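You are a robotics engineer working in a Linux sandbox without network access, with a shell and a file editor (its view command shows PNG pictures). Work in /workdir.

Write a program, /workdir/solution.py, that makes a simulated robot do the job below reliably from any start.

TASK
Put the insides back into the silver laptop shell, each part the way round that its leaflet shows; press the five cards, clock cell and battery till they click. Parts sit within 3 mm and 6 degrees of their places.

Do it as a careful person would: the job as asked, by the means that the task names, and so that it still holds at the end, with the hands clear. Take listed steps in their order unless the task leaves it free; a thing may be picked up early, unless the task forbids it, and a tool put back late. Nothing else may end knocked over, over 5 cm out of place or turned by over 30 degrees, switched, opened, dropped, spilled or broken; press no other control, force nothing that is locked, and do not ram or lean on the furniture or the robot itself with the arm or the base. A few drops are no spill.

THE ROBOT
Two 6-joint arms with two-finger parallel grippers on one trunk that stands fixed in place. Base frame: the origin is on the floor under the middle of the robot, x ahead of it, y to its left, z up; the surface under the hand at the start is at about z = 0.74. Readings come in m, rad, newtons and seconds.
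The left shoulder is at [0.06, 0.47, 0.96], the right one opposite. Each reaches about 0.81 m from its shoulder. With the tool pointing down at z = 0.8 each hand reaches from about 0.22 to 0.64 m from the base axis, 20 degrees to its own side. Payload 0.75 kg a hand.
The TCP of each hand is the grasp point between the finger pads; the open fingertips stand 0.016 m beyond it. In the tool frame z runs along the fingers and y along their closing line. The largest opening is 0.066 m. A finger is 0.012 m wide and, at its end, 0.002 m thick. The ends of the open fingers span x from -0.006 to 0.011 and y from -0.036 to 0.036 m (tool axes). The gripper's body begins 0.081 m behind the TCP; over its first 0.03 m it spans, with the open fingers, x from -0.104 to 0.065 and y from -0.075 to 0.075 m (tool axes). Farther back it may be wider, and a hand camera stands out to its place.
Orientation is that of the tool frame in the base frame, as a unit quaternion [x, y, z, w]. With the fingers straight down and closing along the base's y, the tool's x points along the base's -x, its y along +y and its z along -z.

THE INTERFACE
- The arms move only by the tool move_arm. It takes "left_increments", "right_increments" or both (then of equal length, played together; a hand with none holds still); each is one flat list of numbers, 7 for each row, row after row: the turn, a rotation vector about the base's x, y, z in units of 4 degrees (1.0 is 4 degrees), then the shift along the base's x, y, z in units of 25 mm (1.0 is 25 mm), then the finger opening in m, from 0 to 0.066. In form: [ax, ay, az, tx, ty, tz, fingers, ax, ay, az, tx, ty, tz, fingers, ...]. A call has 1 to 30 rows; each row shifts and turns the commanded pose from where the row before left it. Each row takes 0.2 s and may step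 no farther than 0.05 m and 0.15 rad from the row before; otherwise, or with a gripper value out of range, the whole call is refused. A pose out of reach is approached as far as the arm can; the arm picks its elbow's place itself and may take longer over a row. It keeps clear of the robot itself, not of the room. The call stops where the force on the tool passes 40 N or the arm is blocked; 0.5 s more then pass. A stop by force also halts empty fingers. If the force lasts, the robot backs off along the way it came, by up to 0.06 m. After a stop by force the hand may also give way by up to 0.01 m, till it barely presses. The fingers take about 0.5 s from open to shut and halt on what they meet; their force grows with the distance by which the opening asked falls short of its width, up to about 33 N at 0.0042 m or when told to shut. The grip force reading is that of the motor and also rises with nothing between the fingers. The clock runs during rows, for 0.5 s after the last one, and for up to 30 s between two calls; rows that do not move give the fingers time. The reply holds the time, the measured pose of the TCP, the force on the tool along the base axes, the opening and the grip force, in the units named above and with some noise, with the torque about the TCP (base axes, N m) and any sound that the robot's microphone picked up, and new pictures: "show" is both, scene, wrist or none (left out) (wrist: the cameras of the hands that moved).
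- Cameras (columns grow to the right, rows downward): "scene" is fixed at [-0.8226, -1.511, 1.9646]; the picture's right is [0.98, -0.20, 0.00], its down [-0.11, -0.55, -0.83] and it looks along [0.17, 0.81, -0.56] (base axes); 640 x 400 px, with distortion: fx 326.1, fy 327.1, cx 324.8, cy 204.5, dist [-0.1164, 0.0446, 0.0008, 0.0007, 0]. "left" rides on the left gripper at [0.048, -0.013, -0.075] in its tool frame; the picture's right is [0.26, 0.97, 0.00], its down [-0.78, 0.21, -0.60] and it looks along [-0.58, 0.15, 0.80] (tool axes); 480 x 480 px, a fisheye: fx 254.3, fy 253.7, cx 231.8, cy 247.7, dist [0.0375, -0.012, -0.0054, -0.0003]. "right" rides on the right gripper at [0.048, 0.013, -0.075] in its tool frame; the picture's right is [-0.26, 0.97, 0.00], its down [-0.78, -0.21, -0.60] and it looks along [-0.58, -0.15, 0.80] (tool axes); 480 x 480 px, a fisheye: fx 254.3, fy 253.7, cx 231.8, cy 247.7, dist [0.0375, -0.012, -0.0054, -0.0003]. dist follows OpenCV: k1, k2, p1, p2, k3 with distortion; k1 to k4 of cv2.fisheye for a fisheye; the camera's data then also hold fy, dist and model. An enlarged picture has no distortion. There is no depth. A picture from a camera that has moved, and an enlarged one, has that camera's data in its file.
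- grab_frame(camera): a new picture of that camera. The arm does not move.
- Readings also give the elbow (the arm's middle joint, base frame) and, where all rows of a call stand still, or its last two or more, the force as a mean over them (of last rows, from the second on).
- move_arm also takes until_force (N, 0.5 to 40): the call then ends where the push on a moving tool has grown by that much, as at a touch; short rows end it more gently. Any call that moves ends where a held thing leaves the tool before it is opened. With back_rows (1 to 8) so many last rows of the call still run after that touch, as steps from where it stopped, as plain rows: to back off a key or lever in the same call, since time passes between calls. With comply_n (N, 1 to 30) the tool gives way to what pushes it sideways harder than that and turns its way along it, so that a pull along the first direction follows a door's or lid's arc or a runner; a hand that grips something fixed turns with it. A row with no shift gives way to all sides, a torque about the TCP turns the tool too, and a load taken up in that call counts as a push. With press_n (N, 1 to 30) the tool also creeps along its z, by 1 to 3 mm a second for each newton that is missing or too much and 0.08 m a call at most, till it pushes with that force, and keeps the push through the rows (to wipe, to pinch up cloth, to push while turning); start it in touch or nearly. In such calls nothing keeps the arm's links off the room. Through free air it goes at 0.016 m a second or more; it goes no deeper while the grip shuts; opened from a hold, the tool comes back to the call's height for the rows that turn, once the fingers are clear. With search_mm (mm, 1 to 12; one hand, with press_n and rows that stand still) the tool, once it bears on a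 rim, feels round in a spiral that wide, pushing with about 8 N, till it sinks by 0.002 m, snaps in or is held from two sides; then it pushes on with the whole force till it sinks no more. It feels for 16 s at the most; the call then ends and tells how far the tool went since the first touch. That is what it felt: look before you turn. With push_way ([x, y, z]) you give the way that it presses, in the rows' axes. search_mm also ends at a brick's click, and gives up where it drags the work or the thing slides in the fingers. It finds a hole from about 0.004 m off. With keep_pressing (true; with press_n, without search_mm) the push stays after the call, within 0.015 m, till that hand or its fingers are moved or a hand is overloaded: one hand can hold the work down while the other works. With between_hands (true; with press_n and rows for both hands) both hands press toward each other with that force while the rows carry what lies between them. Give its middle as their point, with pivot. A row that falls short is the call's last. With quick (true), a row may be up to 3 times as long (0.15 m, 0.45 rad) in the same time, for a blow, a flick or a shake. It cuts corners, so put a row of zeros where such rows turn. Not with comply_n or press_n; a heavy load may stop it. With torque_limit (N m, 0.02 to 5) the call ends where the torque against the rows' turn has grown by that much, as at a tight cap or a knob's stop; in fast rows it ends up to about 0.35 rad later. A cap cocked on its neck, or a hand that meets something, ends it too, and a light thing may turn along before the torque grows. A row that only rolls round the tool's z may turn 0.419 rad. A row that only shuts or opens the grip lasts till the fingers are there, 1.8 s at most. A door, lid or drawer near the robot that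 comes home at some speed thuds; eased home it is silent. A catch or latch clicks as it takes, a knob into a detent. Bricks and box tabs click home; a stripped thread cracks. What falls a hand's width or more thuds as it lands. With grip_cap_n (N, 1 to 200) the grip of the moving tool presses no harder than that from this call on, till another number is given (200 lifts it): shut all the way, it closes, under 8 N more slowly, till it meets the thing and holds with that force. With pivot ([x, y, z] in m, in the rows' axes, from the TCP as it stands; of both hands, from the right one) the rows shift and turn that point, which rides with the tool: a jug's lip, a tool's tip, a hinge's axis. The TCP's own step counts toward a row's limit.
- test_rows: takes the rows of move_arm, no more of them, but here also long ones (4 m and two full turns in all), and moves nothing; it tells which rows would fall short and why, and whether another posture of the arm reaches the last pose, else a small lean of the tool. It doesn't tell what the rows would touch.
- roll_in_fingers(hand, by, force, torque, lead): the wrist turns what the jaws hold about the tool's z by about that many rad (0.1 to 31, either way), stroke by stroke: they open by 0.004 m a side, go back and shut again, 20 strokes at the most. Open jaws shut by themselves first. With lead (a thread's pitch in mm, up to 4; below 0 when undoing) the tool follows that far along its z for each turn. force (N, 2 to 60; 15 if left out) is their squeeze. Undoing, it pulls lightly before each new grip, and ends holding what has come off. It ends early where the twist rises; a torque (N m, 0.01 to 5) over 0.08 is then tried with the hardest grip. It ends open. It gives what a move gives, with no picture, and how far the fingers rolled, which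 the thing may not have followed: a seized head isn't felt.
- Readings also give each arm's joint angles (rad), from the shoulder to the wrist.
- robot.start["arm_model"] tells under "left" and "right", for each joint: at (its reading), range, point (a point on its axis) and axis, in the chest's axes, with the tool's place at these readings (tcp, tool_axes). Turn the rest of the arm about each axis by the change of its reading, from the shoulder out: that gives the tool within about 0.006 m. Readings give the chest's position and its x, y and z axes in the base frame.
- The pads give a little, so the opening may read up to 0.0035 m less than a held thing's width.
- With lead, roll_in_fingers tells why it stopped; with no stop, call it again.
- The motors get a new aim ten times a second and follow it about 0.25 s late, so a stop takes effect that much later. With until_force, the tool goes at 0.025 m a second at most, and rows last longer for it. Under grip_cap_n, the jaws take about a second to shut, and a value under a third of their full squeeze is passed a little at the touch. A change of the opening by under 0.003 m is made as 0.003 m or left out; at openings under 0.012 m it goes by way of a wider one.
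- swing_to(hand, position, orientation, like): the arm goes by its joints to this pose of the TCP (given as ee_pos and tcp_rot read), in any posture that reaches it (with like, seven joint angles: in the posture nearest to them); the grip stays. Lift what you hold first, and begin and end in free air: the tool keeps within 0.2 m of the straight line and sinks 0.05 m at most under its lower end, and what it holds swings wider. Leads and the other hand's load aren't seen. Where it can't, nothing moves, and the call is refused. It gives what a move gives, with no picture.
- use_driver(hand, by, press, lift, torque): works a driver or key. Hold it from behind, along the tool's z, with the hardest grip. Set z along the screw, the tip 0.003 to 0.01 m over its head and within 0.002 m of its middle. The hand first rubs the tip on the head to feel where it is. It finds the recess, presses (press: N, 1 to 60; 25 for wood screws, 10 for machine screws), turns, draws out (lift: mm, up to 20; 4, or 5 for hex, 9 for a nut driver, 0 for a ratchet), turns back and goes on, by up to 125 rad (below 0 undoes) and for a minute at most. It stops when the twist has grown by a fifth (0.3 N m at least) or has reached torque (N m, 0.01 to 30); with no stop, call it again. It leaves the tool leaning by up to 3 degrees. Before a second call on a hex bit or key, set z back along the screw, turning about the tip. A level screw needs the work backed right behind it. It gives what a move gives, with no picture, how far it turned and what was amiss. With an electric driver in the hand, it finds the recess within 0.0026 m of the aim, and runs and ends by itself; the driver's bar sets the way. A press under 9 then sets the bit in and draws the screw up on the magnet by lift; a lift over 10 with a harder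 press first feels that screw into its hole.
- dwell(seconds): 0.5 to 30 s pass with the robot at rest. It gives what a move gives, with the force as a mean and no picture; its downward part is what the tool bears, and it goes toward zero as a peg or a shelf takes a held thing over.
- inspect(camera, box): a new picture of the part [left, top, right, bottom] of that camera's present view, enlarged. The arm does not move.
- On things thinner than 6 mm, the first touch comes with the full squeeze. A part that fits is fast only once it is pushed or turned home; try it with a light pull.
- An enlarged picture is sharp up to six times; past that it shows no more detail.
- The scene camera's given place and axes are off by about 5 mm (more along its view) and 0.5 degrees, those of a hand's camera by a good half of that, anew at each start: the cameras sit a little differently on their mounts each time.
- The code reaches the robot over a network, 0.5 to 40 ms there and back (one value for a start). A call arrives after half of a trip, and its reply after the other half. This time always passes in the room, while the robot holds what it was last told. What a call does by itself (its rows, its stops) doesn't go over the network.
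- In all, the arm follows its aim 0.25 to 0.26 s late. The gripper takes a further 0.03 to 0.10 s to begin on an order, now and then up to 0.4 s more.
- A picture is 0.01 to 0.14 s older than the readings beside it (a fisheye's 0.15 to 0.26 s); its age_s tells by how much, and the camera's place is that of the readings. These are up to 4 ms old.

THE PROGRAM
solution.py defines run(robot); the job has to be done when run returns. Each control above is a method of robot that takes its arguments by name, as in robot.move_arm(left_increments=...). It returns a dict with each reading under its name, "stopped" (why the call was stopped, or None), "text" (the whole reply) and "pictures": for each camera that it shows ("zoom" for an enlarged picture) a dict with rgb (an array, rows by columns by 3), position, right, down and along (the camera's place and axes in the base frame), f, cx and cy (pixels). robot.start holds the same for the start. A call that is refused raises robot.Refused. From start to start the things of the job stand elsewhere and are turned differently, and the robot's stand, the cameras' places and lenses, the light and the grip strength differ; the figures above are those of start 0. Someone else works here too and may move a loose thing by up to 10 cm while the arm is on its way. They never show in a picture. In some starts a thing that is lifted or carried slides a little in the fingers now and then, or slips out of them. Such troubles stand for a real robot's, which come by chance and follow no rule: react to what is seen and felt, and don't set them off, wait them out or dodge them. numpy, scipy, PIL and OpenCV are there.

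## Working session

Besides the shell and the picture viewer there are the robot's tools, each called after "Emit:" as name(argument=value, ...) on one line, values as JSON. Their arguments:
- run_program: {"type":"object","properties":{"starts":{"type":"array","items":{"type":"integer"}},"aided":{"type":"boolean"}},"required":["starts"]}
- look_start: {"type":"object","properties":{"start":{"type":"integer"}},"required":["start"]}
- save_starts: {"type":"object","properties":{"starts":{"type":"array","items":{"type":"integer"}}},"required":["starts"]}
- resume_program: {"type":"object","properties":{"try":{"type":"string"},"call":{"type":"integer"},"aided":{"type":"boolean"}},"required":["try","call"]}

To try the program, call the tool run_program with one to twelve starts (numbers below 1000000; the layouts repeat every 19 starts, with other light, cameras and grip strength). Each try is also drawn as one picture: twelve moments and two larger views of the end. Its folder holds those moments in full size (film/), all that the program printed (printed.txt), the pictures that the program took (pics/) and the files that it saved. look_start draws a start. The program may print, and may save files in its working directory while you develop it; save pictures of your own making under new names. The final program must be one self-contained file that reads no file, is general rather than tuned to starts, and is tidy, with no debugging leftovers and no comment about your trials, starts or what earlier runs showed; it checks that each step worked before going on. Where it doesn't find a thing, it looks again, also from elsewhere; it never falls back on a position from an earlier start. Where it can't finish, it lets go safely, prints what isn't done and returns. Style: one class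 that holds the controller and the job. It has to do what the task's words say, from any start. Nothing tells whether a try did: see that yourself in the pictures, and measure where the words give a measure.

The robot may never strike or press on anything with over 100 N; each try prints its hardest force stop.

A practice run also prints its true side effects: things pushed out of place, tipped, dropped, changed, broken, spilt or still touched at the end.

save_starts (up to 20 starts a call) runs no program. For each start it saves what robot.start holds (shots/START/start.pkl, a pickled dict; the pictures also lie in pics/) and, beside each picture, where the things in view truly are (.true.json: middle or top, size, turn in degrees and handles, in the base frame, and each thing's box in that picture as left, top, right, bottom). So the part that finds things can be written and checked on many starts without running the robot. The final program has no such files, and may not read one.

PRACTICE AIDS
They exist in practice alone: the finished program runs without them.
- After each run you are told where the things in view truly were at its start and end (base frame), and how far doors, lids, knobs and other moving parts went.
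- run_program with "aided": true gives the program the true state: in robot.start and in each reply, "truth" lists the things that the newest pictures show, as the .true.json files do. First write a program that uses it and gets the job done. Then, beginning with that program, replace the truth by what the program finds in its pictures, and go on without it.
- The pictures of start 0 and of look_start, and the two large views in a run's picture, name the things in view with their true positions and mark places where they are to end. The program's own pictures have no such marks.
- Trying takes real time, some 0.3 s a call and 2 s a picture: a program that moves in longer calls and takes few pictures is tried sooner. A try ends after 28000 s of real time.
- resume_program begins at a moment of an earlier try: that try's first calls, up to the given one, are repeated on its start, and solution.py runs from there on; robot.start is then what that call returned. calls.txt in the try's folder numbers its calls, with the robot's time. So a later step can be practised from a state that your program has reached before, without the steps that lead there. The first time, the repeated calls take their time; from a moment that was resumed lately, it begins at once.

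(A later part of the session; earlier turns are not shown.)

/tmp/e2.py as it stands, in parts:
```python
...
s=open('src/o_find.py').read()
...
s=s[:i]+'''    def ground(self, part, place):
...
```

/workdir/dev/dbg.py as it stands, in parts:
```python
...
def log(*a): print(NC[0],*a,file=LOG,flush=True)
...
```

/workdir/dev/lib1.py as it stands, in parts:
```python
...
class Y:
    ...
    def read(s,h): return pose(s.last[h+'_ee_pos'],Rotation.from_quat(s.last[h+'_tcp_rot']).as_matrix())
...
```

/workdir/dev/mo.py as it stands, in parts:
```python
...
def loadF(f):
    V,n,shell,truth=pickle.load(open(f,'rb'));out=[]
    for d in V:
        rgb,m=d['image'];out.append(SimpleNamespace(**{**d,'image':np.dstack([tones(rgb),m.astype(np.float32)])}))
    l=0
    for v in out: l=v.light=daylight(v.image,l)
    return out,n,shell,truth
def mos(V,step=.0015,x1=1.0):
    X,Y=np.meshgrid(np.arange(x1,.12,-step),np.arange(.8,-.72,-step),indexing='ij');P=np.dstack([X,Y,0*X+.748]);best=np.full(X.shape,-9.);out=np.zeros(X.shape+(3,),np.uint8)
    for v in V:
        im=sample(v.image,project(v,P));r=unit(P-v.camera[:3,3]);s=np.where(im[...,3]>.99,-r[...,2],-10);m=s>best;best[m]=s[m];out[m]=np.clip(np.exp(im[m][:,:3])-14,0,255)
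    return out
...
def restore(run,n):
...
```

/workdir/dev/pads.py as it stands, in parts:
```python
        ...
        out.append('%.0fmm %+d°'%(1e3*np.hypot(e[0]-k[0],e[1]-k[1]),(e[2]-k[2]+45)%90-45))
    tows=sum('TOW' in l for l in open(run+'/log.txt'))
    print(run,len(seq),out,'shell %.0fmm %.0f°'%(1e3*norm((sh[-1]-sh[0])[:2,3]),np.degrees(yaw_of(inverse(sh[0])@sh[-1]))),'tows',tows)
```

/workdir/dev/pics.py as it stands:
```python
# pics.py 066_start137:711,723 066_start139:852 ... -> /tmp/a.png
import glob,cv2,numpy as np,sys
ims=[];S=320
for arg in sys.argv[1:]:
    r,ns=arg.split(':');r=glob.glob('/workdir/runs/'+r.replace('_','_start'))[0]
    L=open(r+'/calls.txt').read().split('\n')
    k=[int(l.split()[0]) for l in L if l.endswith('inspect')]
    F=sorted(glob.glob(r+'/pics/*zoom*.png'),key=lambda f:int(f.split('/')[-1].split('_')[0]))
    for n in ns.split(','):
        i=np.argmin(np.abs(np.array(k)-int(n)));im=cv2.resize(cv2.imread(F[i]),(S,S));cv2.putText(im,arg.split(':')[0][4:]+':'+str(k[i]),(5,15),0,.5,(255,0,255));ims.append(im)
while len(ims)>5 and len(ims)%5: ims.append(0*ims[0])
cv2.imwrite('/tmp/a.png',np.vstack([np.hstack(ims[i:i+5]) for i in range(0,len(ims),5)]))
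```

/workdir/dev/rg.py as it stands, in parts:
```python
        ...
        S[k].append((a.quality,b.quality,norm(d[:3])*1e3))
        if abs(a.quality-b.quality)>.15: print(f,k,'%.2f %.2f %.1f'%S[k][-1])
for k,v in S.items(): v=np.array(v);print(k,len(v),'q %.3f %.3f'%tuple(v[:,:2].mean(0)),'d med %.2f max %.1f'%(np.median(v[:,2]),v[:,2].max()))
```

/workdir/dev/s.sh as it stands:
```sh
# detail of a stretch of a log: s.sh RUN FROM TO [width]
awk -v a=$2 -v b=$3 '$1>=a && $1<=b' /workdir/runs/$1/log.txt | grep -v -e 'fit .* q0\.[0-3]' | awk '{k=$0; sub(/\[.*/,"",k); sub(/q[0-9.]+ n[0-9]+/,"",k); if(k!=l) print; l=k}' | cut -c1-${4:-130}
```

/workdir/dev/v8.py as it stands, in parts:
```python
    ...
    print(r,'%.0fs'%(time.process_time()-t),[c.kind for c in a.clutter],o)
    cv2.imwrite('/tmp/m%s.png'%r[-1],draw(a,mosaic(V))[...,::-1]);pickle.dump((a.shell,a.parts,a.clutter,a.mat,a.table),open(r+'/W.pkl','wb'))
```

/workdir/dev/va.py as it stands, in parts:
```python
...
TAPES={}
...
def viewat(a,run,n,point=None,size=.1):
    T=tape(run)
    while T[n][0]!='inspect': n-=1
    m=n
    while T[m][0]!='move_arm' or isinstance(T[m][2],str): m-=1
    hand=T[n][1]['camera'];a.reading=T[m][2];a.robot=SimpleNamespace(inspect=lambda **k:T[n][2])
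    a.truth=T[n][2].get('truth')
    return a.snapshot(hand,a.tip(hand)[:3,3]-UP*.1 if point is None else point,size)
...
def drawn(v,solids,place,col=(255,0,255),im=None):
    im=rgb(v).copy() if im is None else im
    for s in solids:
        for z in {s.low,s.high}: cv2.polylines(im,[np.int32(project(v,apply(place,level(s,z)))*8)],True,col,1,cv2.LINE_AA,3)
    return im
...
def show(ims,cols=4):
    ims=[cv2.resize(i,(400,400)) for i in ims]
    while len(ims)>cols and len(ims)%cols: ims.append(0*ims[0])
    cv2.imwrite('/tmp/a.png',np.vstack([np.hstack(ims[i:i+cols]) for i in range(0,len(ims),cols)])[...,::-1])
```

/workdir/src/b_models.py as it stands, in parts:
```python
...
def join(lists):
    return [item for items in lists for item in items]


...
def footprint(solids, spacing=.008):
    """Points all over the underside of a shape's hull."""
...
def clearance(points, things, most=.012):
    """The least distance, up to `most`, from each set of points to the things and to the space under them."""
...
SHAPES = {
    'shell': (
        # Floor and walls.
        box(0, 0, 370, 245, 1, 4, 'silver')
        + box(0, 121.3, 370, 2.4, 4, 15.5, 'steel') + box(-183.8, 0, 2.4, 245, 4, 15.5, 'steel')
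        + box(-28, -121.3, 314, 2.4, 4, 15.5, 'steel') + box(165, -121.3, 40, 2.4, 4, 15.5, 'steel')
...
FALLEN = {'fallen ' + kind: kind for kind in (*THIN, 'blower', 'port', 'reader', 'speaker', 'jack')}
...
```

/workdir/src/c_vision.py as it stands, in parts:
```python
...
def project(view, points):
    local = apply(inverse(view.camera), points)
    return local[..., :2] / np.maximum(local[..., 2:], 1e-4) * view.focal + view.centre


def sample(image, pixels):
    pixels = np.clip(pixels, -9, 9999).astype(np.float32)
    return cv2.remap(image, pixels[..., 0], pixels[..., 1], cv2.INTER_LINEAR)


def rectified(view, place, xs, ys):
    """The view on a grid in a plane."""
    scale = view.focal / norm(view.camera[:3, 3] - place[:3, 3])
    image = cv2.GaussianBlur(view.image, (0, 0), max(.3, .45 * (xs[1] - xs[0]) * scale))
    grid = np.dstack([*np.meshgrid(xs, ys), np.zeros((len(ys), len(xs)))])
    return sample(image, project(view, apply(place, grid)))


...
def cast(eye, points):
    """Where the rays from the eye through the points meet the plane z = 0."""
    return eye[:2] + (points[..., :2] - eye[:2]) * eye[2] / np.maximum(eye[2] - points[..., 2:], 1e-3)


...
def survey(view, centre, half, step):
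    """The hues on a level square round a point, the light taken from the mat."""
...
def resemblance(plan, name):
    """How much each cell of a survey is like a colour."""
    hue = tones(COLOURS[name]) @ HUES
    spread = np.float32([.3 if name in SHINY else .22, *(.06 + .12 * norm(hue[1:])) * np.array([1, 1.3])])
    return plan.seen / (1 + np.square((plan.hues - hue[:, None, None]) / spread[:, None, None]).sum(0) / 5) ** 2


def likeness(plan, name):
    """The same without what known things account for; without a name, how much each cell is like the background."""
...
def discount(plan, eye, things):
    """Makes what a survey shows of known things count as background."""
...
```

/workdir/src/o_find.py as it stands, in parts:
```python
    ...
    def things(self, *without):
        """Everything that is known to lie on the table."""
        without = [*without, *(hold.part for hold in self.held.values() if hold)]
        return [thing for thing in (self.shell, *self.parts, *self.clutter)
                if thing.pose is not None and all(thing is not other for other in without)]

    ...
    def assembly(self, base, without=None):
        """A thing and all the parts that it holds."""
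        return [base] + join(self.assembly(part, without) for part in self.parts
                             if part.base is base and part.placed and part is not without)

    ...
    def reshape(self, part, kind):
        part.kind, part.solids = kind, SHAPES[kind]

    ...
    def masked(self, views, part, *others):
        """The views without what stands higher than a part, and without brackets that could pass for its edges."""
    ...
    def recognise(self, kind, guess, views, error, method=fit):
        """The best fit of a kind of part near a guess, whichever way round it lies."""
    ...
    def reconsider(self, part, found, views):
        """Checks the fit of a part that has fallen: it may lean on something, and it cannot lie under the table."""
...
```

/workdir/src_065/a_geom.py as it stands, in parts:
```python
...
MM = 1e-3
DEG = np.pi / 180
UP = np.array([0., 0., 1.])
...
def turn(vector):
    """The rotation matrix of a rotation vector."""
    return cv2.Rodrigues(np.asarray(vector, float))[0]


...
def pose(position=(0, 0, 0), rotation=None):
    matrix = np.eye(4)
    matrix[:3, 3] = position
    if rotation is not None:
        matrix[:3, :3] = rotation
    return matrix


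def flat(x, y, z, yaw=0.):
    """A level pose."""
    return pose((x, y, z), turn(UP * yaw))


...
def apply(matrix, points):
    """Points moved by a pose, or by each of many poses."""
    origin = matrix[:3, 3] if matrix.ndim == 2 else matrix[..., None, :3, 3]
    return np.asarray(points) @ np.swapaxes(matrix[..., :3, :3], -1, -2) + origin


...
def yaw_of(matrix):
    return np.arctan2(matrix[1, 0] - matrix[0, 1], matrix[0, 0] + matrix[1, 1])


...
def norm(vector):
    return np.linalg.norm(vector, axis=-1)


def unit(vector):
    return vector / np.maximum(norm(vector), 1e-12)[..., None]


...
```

View /tmp/a.png

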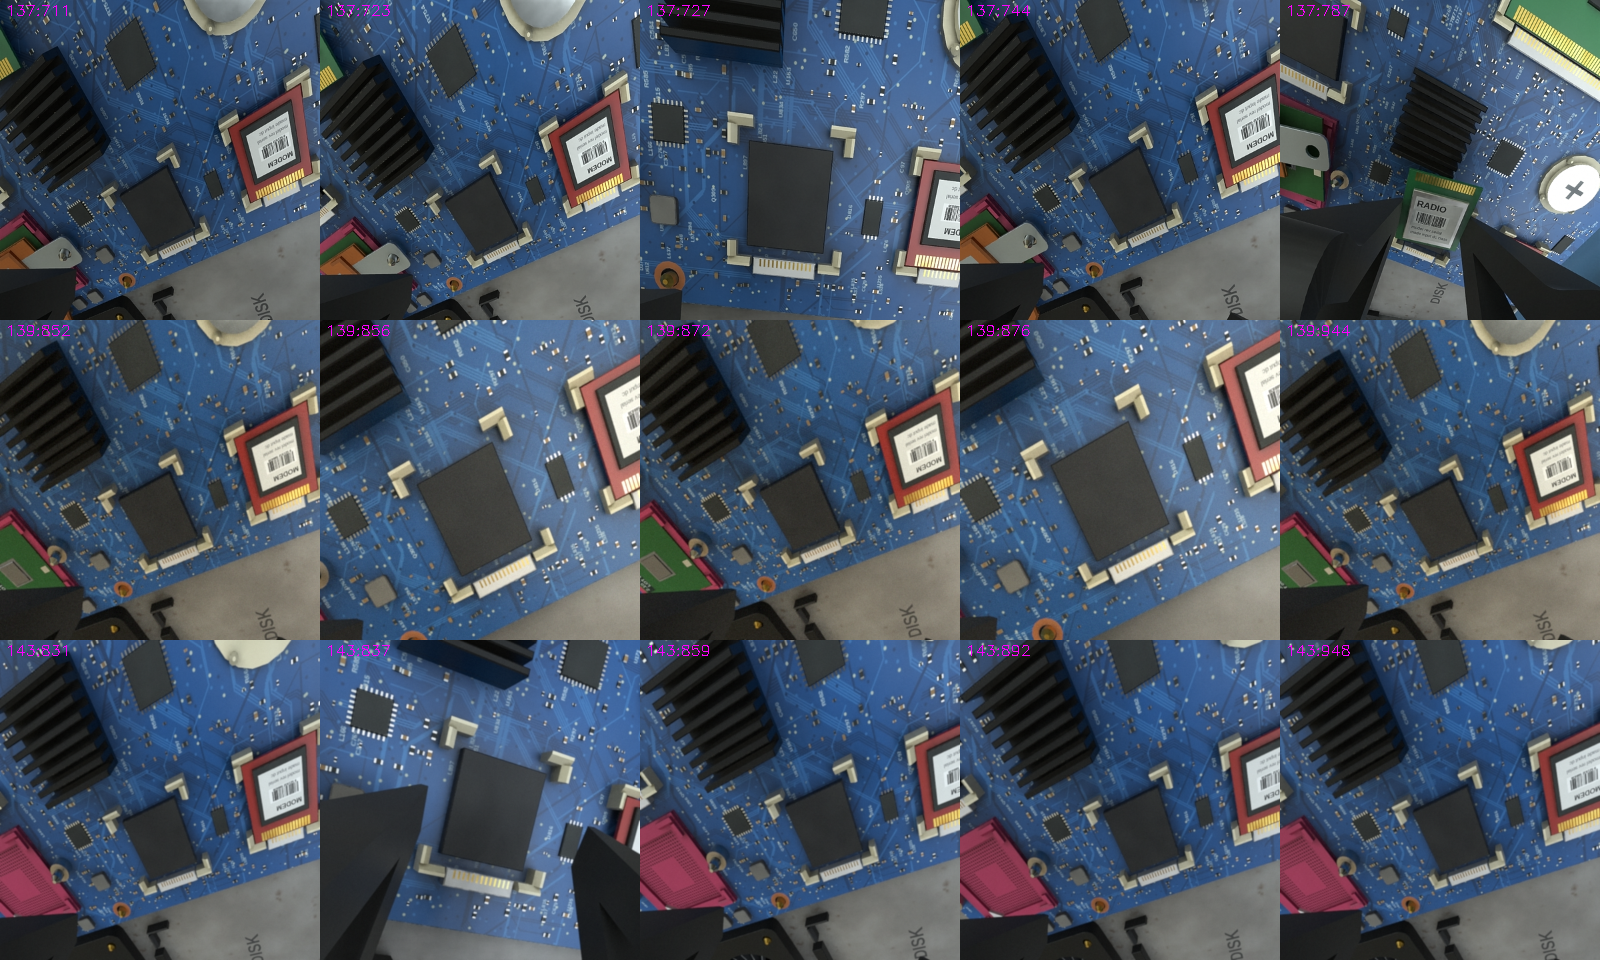

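```bash
cd /workdir; cat > /tmp/t7.py <<'EOF'
exec(open('dev/va.py').read())
# crops of the last sweep round given points
ims=[]
for R,pts in (('133',[(.376,-.224)]),('139',[(.562,.172)]),('143',[(.408,-.043)]),('145',[(.312,-.035)])):
    f=sorted(glob.glob('runs/066_start%s/V*.pkl'%R))[-1];V,n,shell,truth=loadF(f)
    for x,y in pts:
        P=np.array([x,y,.75]);v=min([v for v in V if np.abs(project(v,P)-240).max()<220],key=lambda v:unit(P-v.camera[:3,3])[2])
        l=np.arange(-.1,.1,.0005);im=rectified(v,flat(x,y,.75,np.pi/2),l,l)
        im=np.clip(np.exp(im[...,:3])-14,0,255).astype(np.uint8)[:,::-1][::-1].copy();cv2.putText(im,R+' '+str(n),(5,15),0,.5,(255,0,255));ims.append(im)
for R in('141','143','145'):
    f=sorted(glob.glob('runs/066_start%s/V*.pkl'%R))[-1];V,n,shell,truth=loadF(f);cv2.imwrite('/tmp/m%s.png'%R,mos(V,.0008,.72)[:,300:-300,::-1])
show(ims)
EOF
python3 /tmp/t7.py; bash dev/s.sh 066_start141 697 790 170 | grep -v 'fit '
```

```text
697 DEVDROP cell 17 20 [254.8 2.9 37.4 | 0.1 0.1 2.9]
697   SETBACK in insert it slipped out of the fingers
697 LETGO RuntimeError: it slipped out of the fingers
698  > follow_shell
705    inspect cell False [2.6 0.4 0.3 | 3.2 -0.3 90.0][-1.6 1.8 1.3 | -0.3 -0.2 90.0]
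705 STATE cell t=1320 cpu=145
707    examine cell False q0.99 [435.5 -405.6 13.2 | -0.0 -0.0 0.0] []
709    examine fallen cell False q0.99 [435.5 -405.6 13.2 | -0.0 -0.0 0.0] []
711  > spot cell
713    examine cell False q0.99 [435.5 -405.6 13.2 | -0.0 -0.0 0.0] []
713  > spot fallen cell
715    examine fallen cell False q0.99 [435.5 -405.6 13.2 | -0.0 -0.0 0.0] []
717  > spot cell
719    examine cell False q0.99 [435.5 -405.6 13.2 | -0.0 -0.0 0.0] []
719  > spot fallen cell
721    marking 0.01 metal
721    examine fallen cell True q0.91 [243.5 -24.3 8.9 | -26.8 -4.1 1.7] []
721    route fallen cell c2.9 left w20 tip[-3.6  0.   2.2] lean30 
721  > pick fallen cell
728    lower h 2.2 miss [ 0.3  0.3 -2.2  2. ] bear 6.5/5.5
729    pinch gap 0.0 F 8.3
732   SETBACK in pick the fingers missed it
732   SETBACK in locate the fingers missed it
732 LETGO RuntimeError: the fingers missed it
732  > follow_shell
734 STATE cell t=1359 cpu=147
736    examine cell False q0.91 [243.5 -24.3 8.9 | -26.8 -4.1 1.7] []
738    examine fallen cell False q0.91 [243.5 -24.3 8.9 | -26.8 -4.1 1.7] []
741  > spot cell
743    examine cell False q0.91 [243.5 -24.3 8.9 | -26.8 -4.1 1.7] []
743  > spot fallen cell
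745    examine fallen cell False q0.91 [243.5 -24.3 8.9 | -26.8 -4.1 1.7] []
747  > spot cell
749    examine cell False q0.91 [243.5 -24.3 8.9 | -26.8 -4.1 1.7] []
749  > spot fallen cell
751    examine fallen cell False q0.91 [243.5 -24.3 8.9 | -26.8 -4.1 1.7] []
751  > sweep
787  > spot battery
787  > spot drive
787  > spot caddy
787  > spot reader
787  > spot port
787  > spot hinge
787  > spot storage
787  > spot speaker
787  > spot radio
787  > spot modem
787  > spot cell
787  > spot fallen cell
787   SETBACK in locate it was not found
787 LETGO RuntimeError: it was not found
787  > follow_shell
789 STATE modem t=1460 cpu=170
```

View /tmp/a.png

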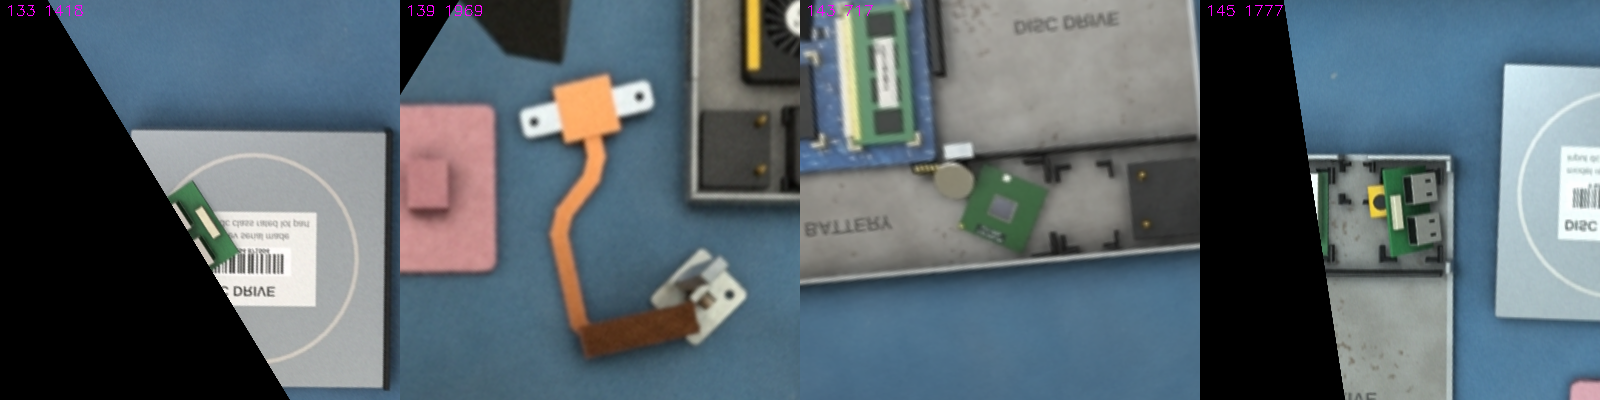

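View /tmp/m141.png

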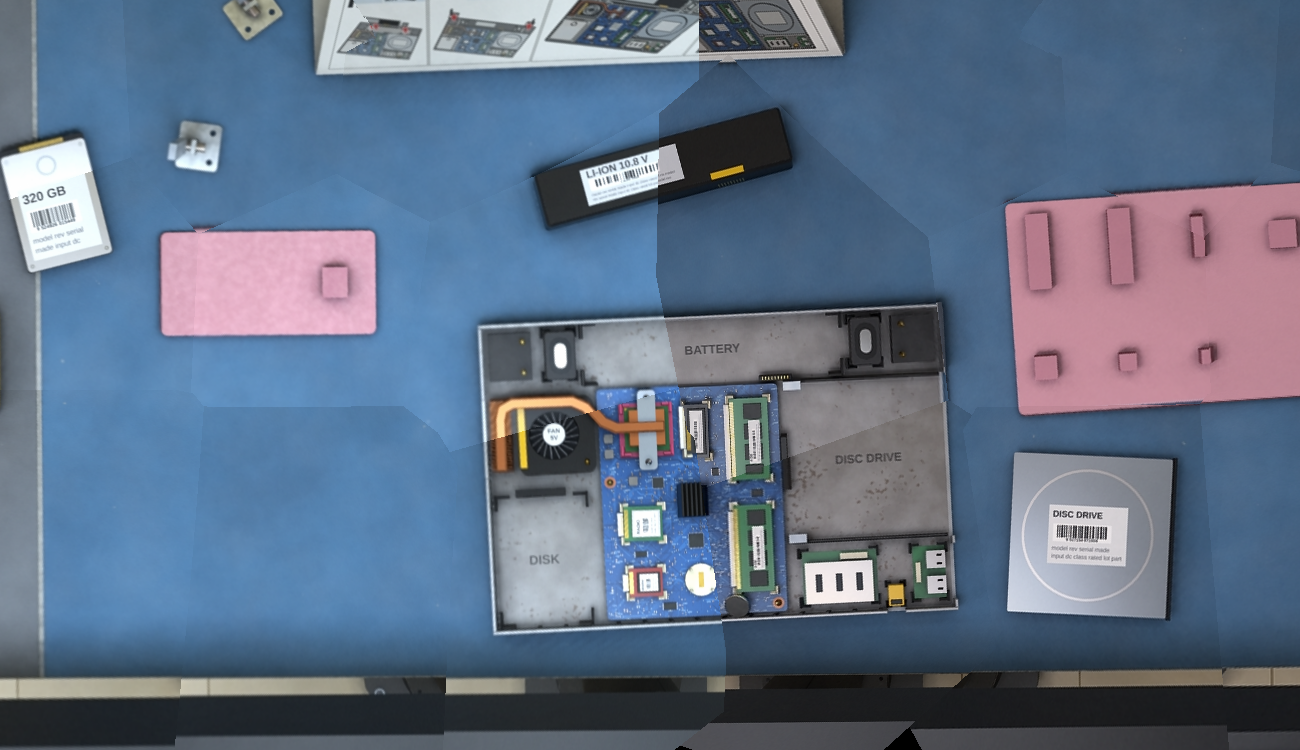

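View /tmp/m145.png

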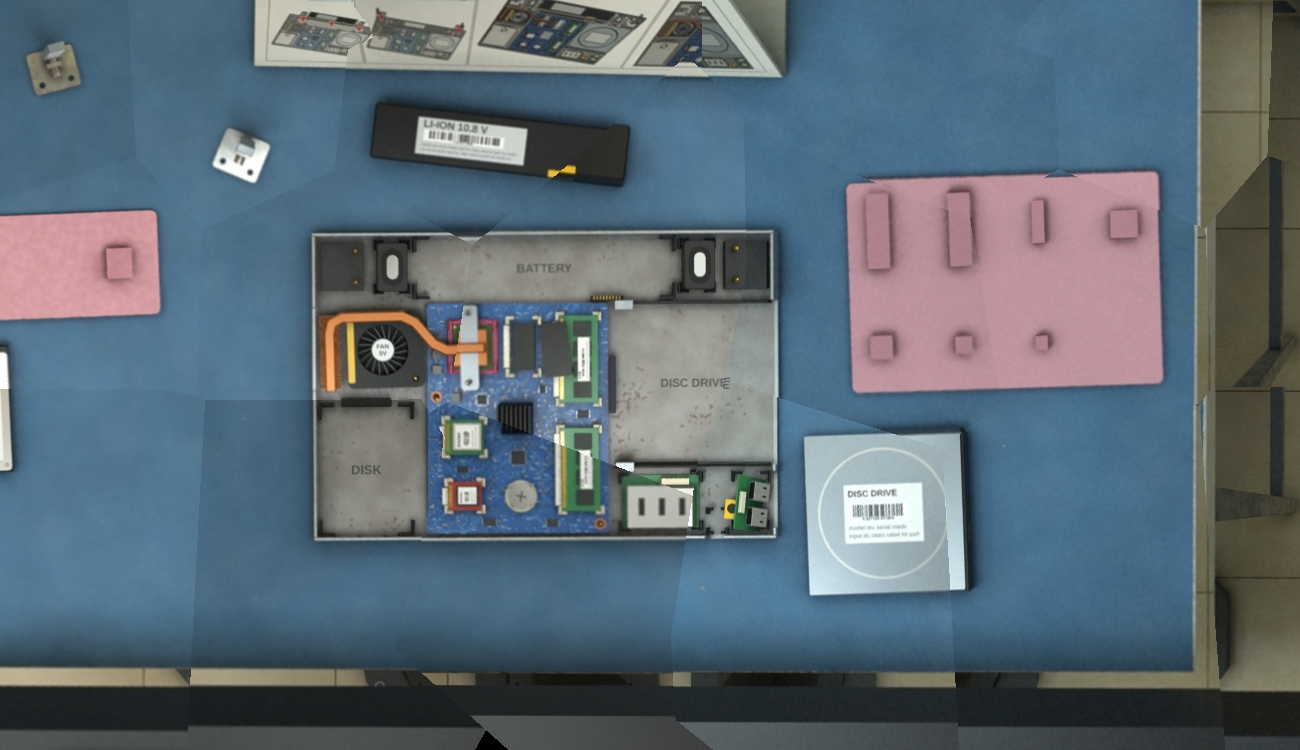

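```bash
cd /workdir; bash dev/s.sh 066_start143 370 424 190 | grep -v -e 'fit ' -e '> spot'; echo; bash dev/s.sh 066_start133 262 312 190 | grep -v -e 'fit ' -e '> spot'; echo; bash dev/s.sh 066_start133 774 822 190 | grep -v -e 'fit ' -e '> spot'; echo; bash dev/s.sh 066_start137 134 186 190 | grep -v -e 'fit ' -e '> spot'; python3 dev/pics.py 066_143:379,383,385,387,389 066_133:266,270,272,274,276 066_137:138,142,144,146,148
```

```text
370 DEVDROP chip 10 17 [362.7 99.7 44.5 | 0.0 -0.3 -95.0]
370   SETBACK in insert it slipped out of the fingers
370 LETGO RuntimeError: it slipped out of the fingers
370  > follow_shell
377    inspect chip False [-1.6 -4.2 0.6 | -1.3 3.4 0.9][-0.7 -0.2 -0.4 | 0.0 -0.0 -0.1]
377 STATE chip t=695 cpu=76
379    examine chip False q0.42 [368.3 98.2 32.4 | 52.0 -52.9 -84.2] [([0.41, -0.041, 0.746], -68.0, 0)]
381    examine fallen chip False q0.53 [365.9 100.4 24.8 | 3.6 16.1 -4.0] [([0.41, -0.041, 0.746], -68.0, 0)]
385  > sweep
424    marking 0.23 green
424    examine fallen chip False q0.88 [411.9 -42.9 6.8 | -0.3 -0.2 -68.3] [([0.41, -0.041, 0.746], -68.0, 0)]
424   SETBACK in locate it was not found
424 LETGO RuntimeError: it was not found
424  > follow_shell

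262 DEVDROP chip 11 21 [435.4 -84.4 45.7 | -0.5 0.3 83.5]
262   SETBACK in insert it slipped out of the fingers
262 LETGO RuntimeError: it slipped out of the fingers
262  > follow_shell
264 STATE chip t=517 cpu=58
266    examine chip False q0.32 [433.3 -84.8 25.4 | 53.2 51.3 89.9] [([0.514, -0.238, 0.749], 49.0, 21)]
268    examine fallen chip False q0.56 [433.3 -82.1 5.1 | -1.3 -1.1 95.7] [([0.514, -0.238, 0.749], 49.0, 21)]
274    marking 0.26 green
274    examine fallen chip False q0.86 [527.0 -235.7 8.1 | -8.8 -17.5 47.1] [([0.514, -0.238, 0.749], 49.0, 21)]
274  > sweep
312    marking 0.25 green
312    examine fallen chip False q0.85 [527.9 -235.4 8.4 | -7.9 -18.0 47.1] [([0.514, -0.238, 0.749], 49.0, 21)]
312   SETBACK in locate it was not found
312 LETGO RuntimeError: it was not found
312  > follow_shell

774 DEVDROP port 16 32 [370.1 -114.0 45.8 | 4.7 -7.1 112.8]
774   SETBACK in put_down it slipped out of the fingers
774 LETGO RuntimeError: it slipped out of the fingers
774  > follow_shell
777 STATE port t=1504 cpu=142
780    examine port False q0.07 [366.7 -113.3 4.3 | 0.9 -0.4 111.5] [([0.376, -0.224, 0.757], 56.0, 0)]
782    examine fallen port False q0.12 [369.9 -115.7 4.6 | 0.3 -0.0 109.5] [([0.376, -0.224, 0.757], 56.0, 0)]
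786  > sweep
822   SETBACK in locate it was not found
822 LETGO RuntimeError: it was not found
822  > follow_shell

134 DEVDROP jack 8 27 [436.3 -317.6 42.2 | 0.0 -0.5 -88.8]
134   SETBACK in put_down it slipped out of the fingers
134 LETGO RuntimeError: it slipped out of the fingers
134  > follow_shell
137 STATE jack t=293 cpu=45
139    examine jack False q0.03 [435.7 -318.9 6.1 | 0.5 0.2 -88.6] []
141    examine fallen jack False q0.05 [435.5 -318.8 6.1 | 0.5 0.1 -88.5] []
148    marking 0.14 yellow
148    examine fallen jack False q1.00 [485.8 -444.3 7.1 | 23.0 81.1 126.9] [([0.489, -0.444, 0.746], 115.0, 90)]
148  > sweep
186    examine fallen jack False q0.59 [493.6 -444.0 12.7 | 16.0 -28.4 -119.7] [([0.489, -0.444, 0.746], 115.0, 90)]
186   SETBACK in locate it was not found
186 LETGO RuntimeError: it was not found
186  > follow_shell
```

View /tmp/a.png

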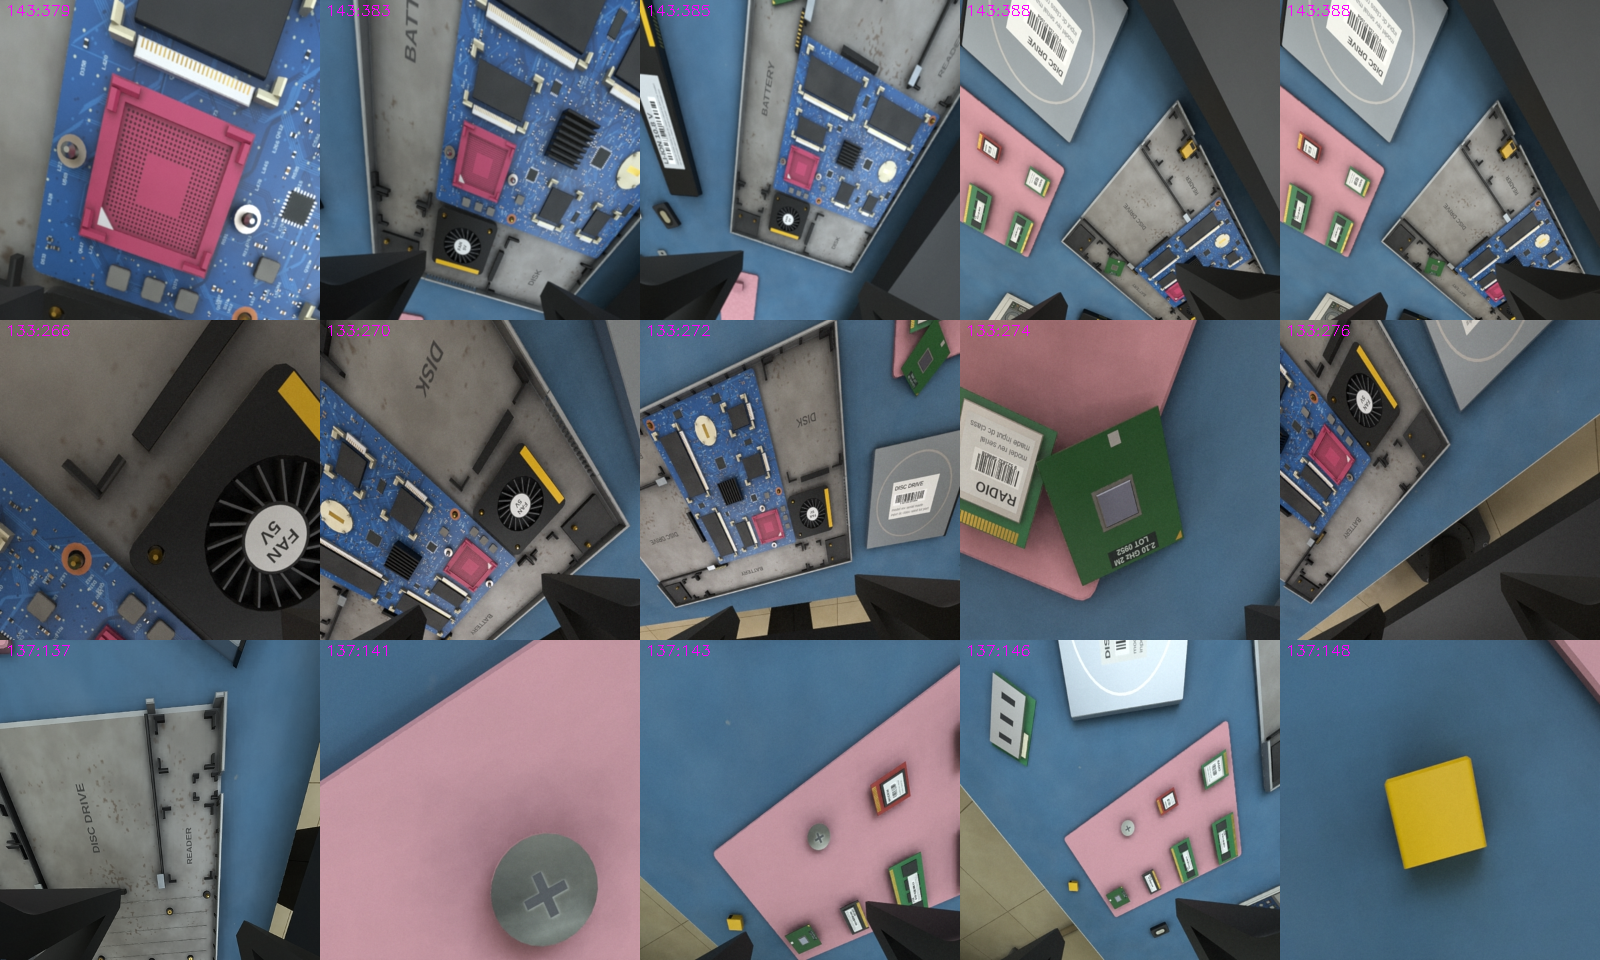

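```bash
cd /workdir; cat > /tmp/t8.py <<'EOF'
exec(open('dev/va.py').read())
import re
from multiprocessing import Pool
def standing_out(a,found,view):
    solid=SHAPES[found.kind][0];z=found.pose[2,3]+solid.high
    plan=survey(view,np.r_[found.pose[:2,3],z],.06,.001)
    discount(plan,view.camera[:3,3],a.assembly(a.shell))
    pts=apply(found.pose,.85*footprint([solid],.004)+UP*solid.high)
    cells=(cast(view.camera[:3,3]-UP*z,pts-UP*z)-plan.origin[:2])/plan.step
    seen=sample(np.float32(plan.seen),cells[None])[0]>.9
    f=lambda im:sample(np.float32(im),cells[None])[0][seen].mean() if seen.any() else 0
    return f(likeness(plan,solid.colour)),f(resemblance(plan,solid.colour))
def one(R):
    out=[];last=None
    for l in open(R+'/log.txt'):
        m=re.match(r'(\d+) +examine ((?:fallen|sidelong|endwise) \w+) True q\S+ \[(.*?)\]',l)
        if not m: continue
        n,kind=int(m[1]),m[2];v=np.array(m[3].replace('|','').split(),float)
        if 'cell' in kind or last is not None and last[0]==kind and norm(last[1][:2]-v[:2])<4: continue
        last=kind,v
        a=restore(R,n);p=[p for p in a.parts if p.kind==FALLEN[kind] and not p.placed][0];a.reshape(p,kind)
        p.pose=flat(*(v[:3]*1e-3+(0,0,.74)),yaw_of(pose(rotation=turn(v[3:]*DEG))));view=viewat(a,R,n);V=a.masked([view],p)
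        f=a.reconsider(p,a.recognise(kind,p.pose,V,.005,refit),V);s=standing_out(a,f,view)
        pen=clearance(apply(f.pose,footprint(SHAPES[f.kind],.004))+UP*2*MM,a.things(p,*a.clutter))*1e3
        im=cv2.resize(drawn(view,SHAPES[f.kind],f.pose),(260,260))
        for i,t in enumerate(('%s:%d %s'%(R[-3:],n,f.kind[:4]+f.kind.split()[-1]),'q%.2f t%.0f p%.1f'%(f.quality,np.degrees(np.arccos(f.pose[2,2])),pen),'%.2f %.2f'%s)): cv2.putText(im,t,(3,14+16*i),0,.5,(255,255,0),1,cv2.LINE_AA)
        out.append(im)
    TAPES.clear();return out
with Pool(4) as P: ims=join(P.map(one,sorted(glob.glob('runs/066_*'))))
print(len(ims))
while len(ims)%8: ims.append(0*ims[0])
sheet=np.vstack([np.hstack(ims[i:i+8]) for i in range(0,len(ims),8)])[...,::-1]
cv2.imwrite('/tmp/a.png',sheet[:1300]);cv2.imwrite('/tmp/b.png',sheet[1300:]) if len(sheet)>1300 else 0
EOF
nproc; time python3 /tmp/t8.py
```

```text
2
37
real	0m23.105s
user	0m40.538s
sys	0m2.762s
```

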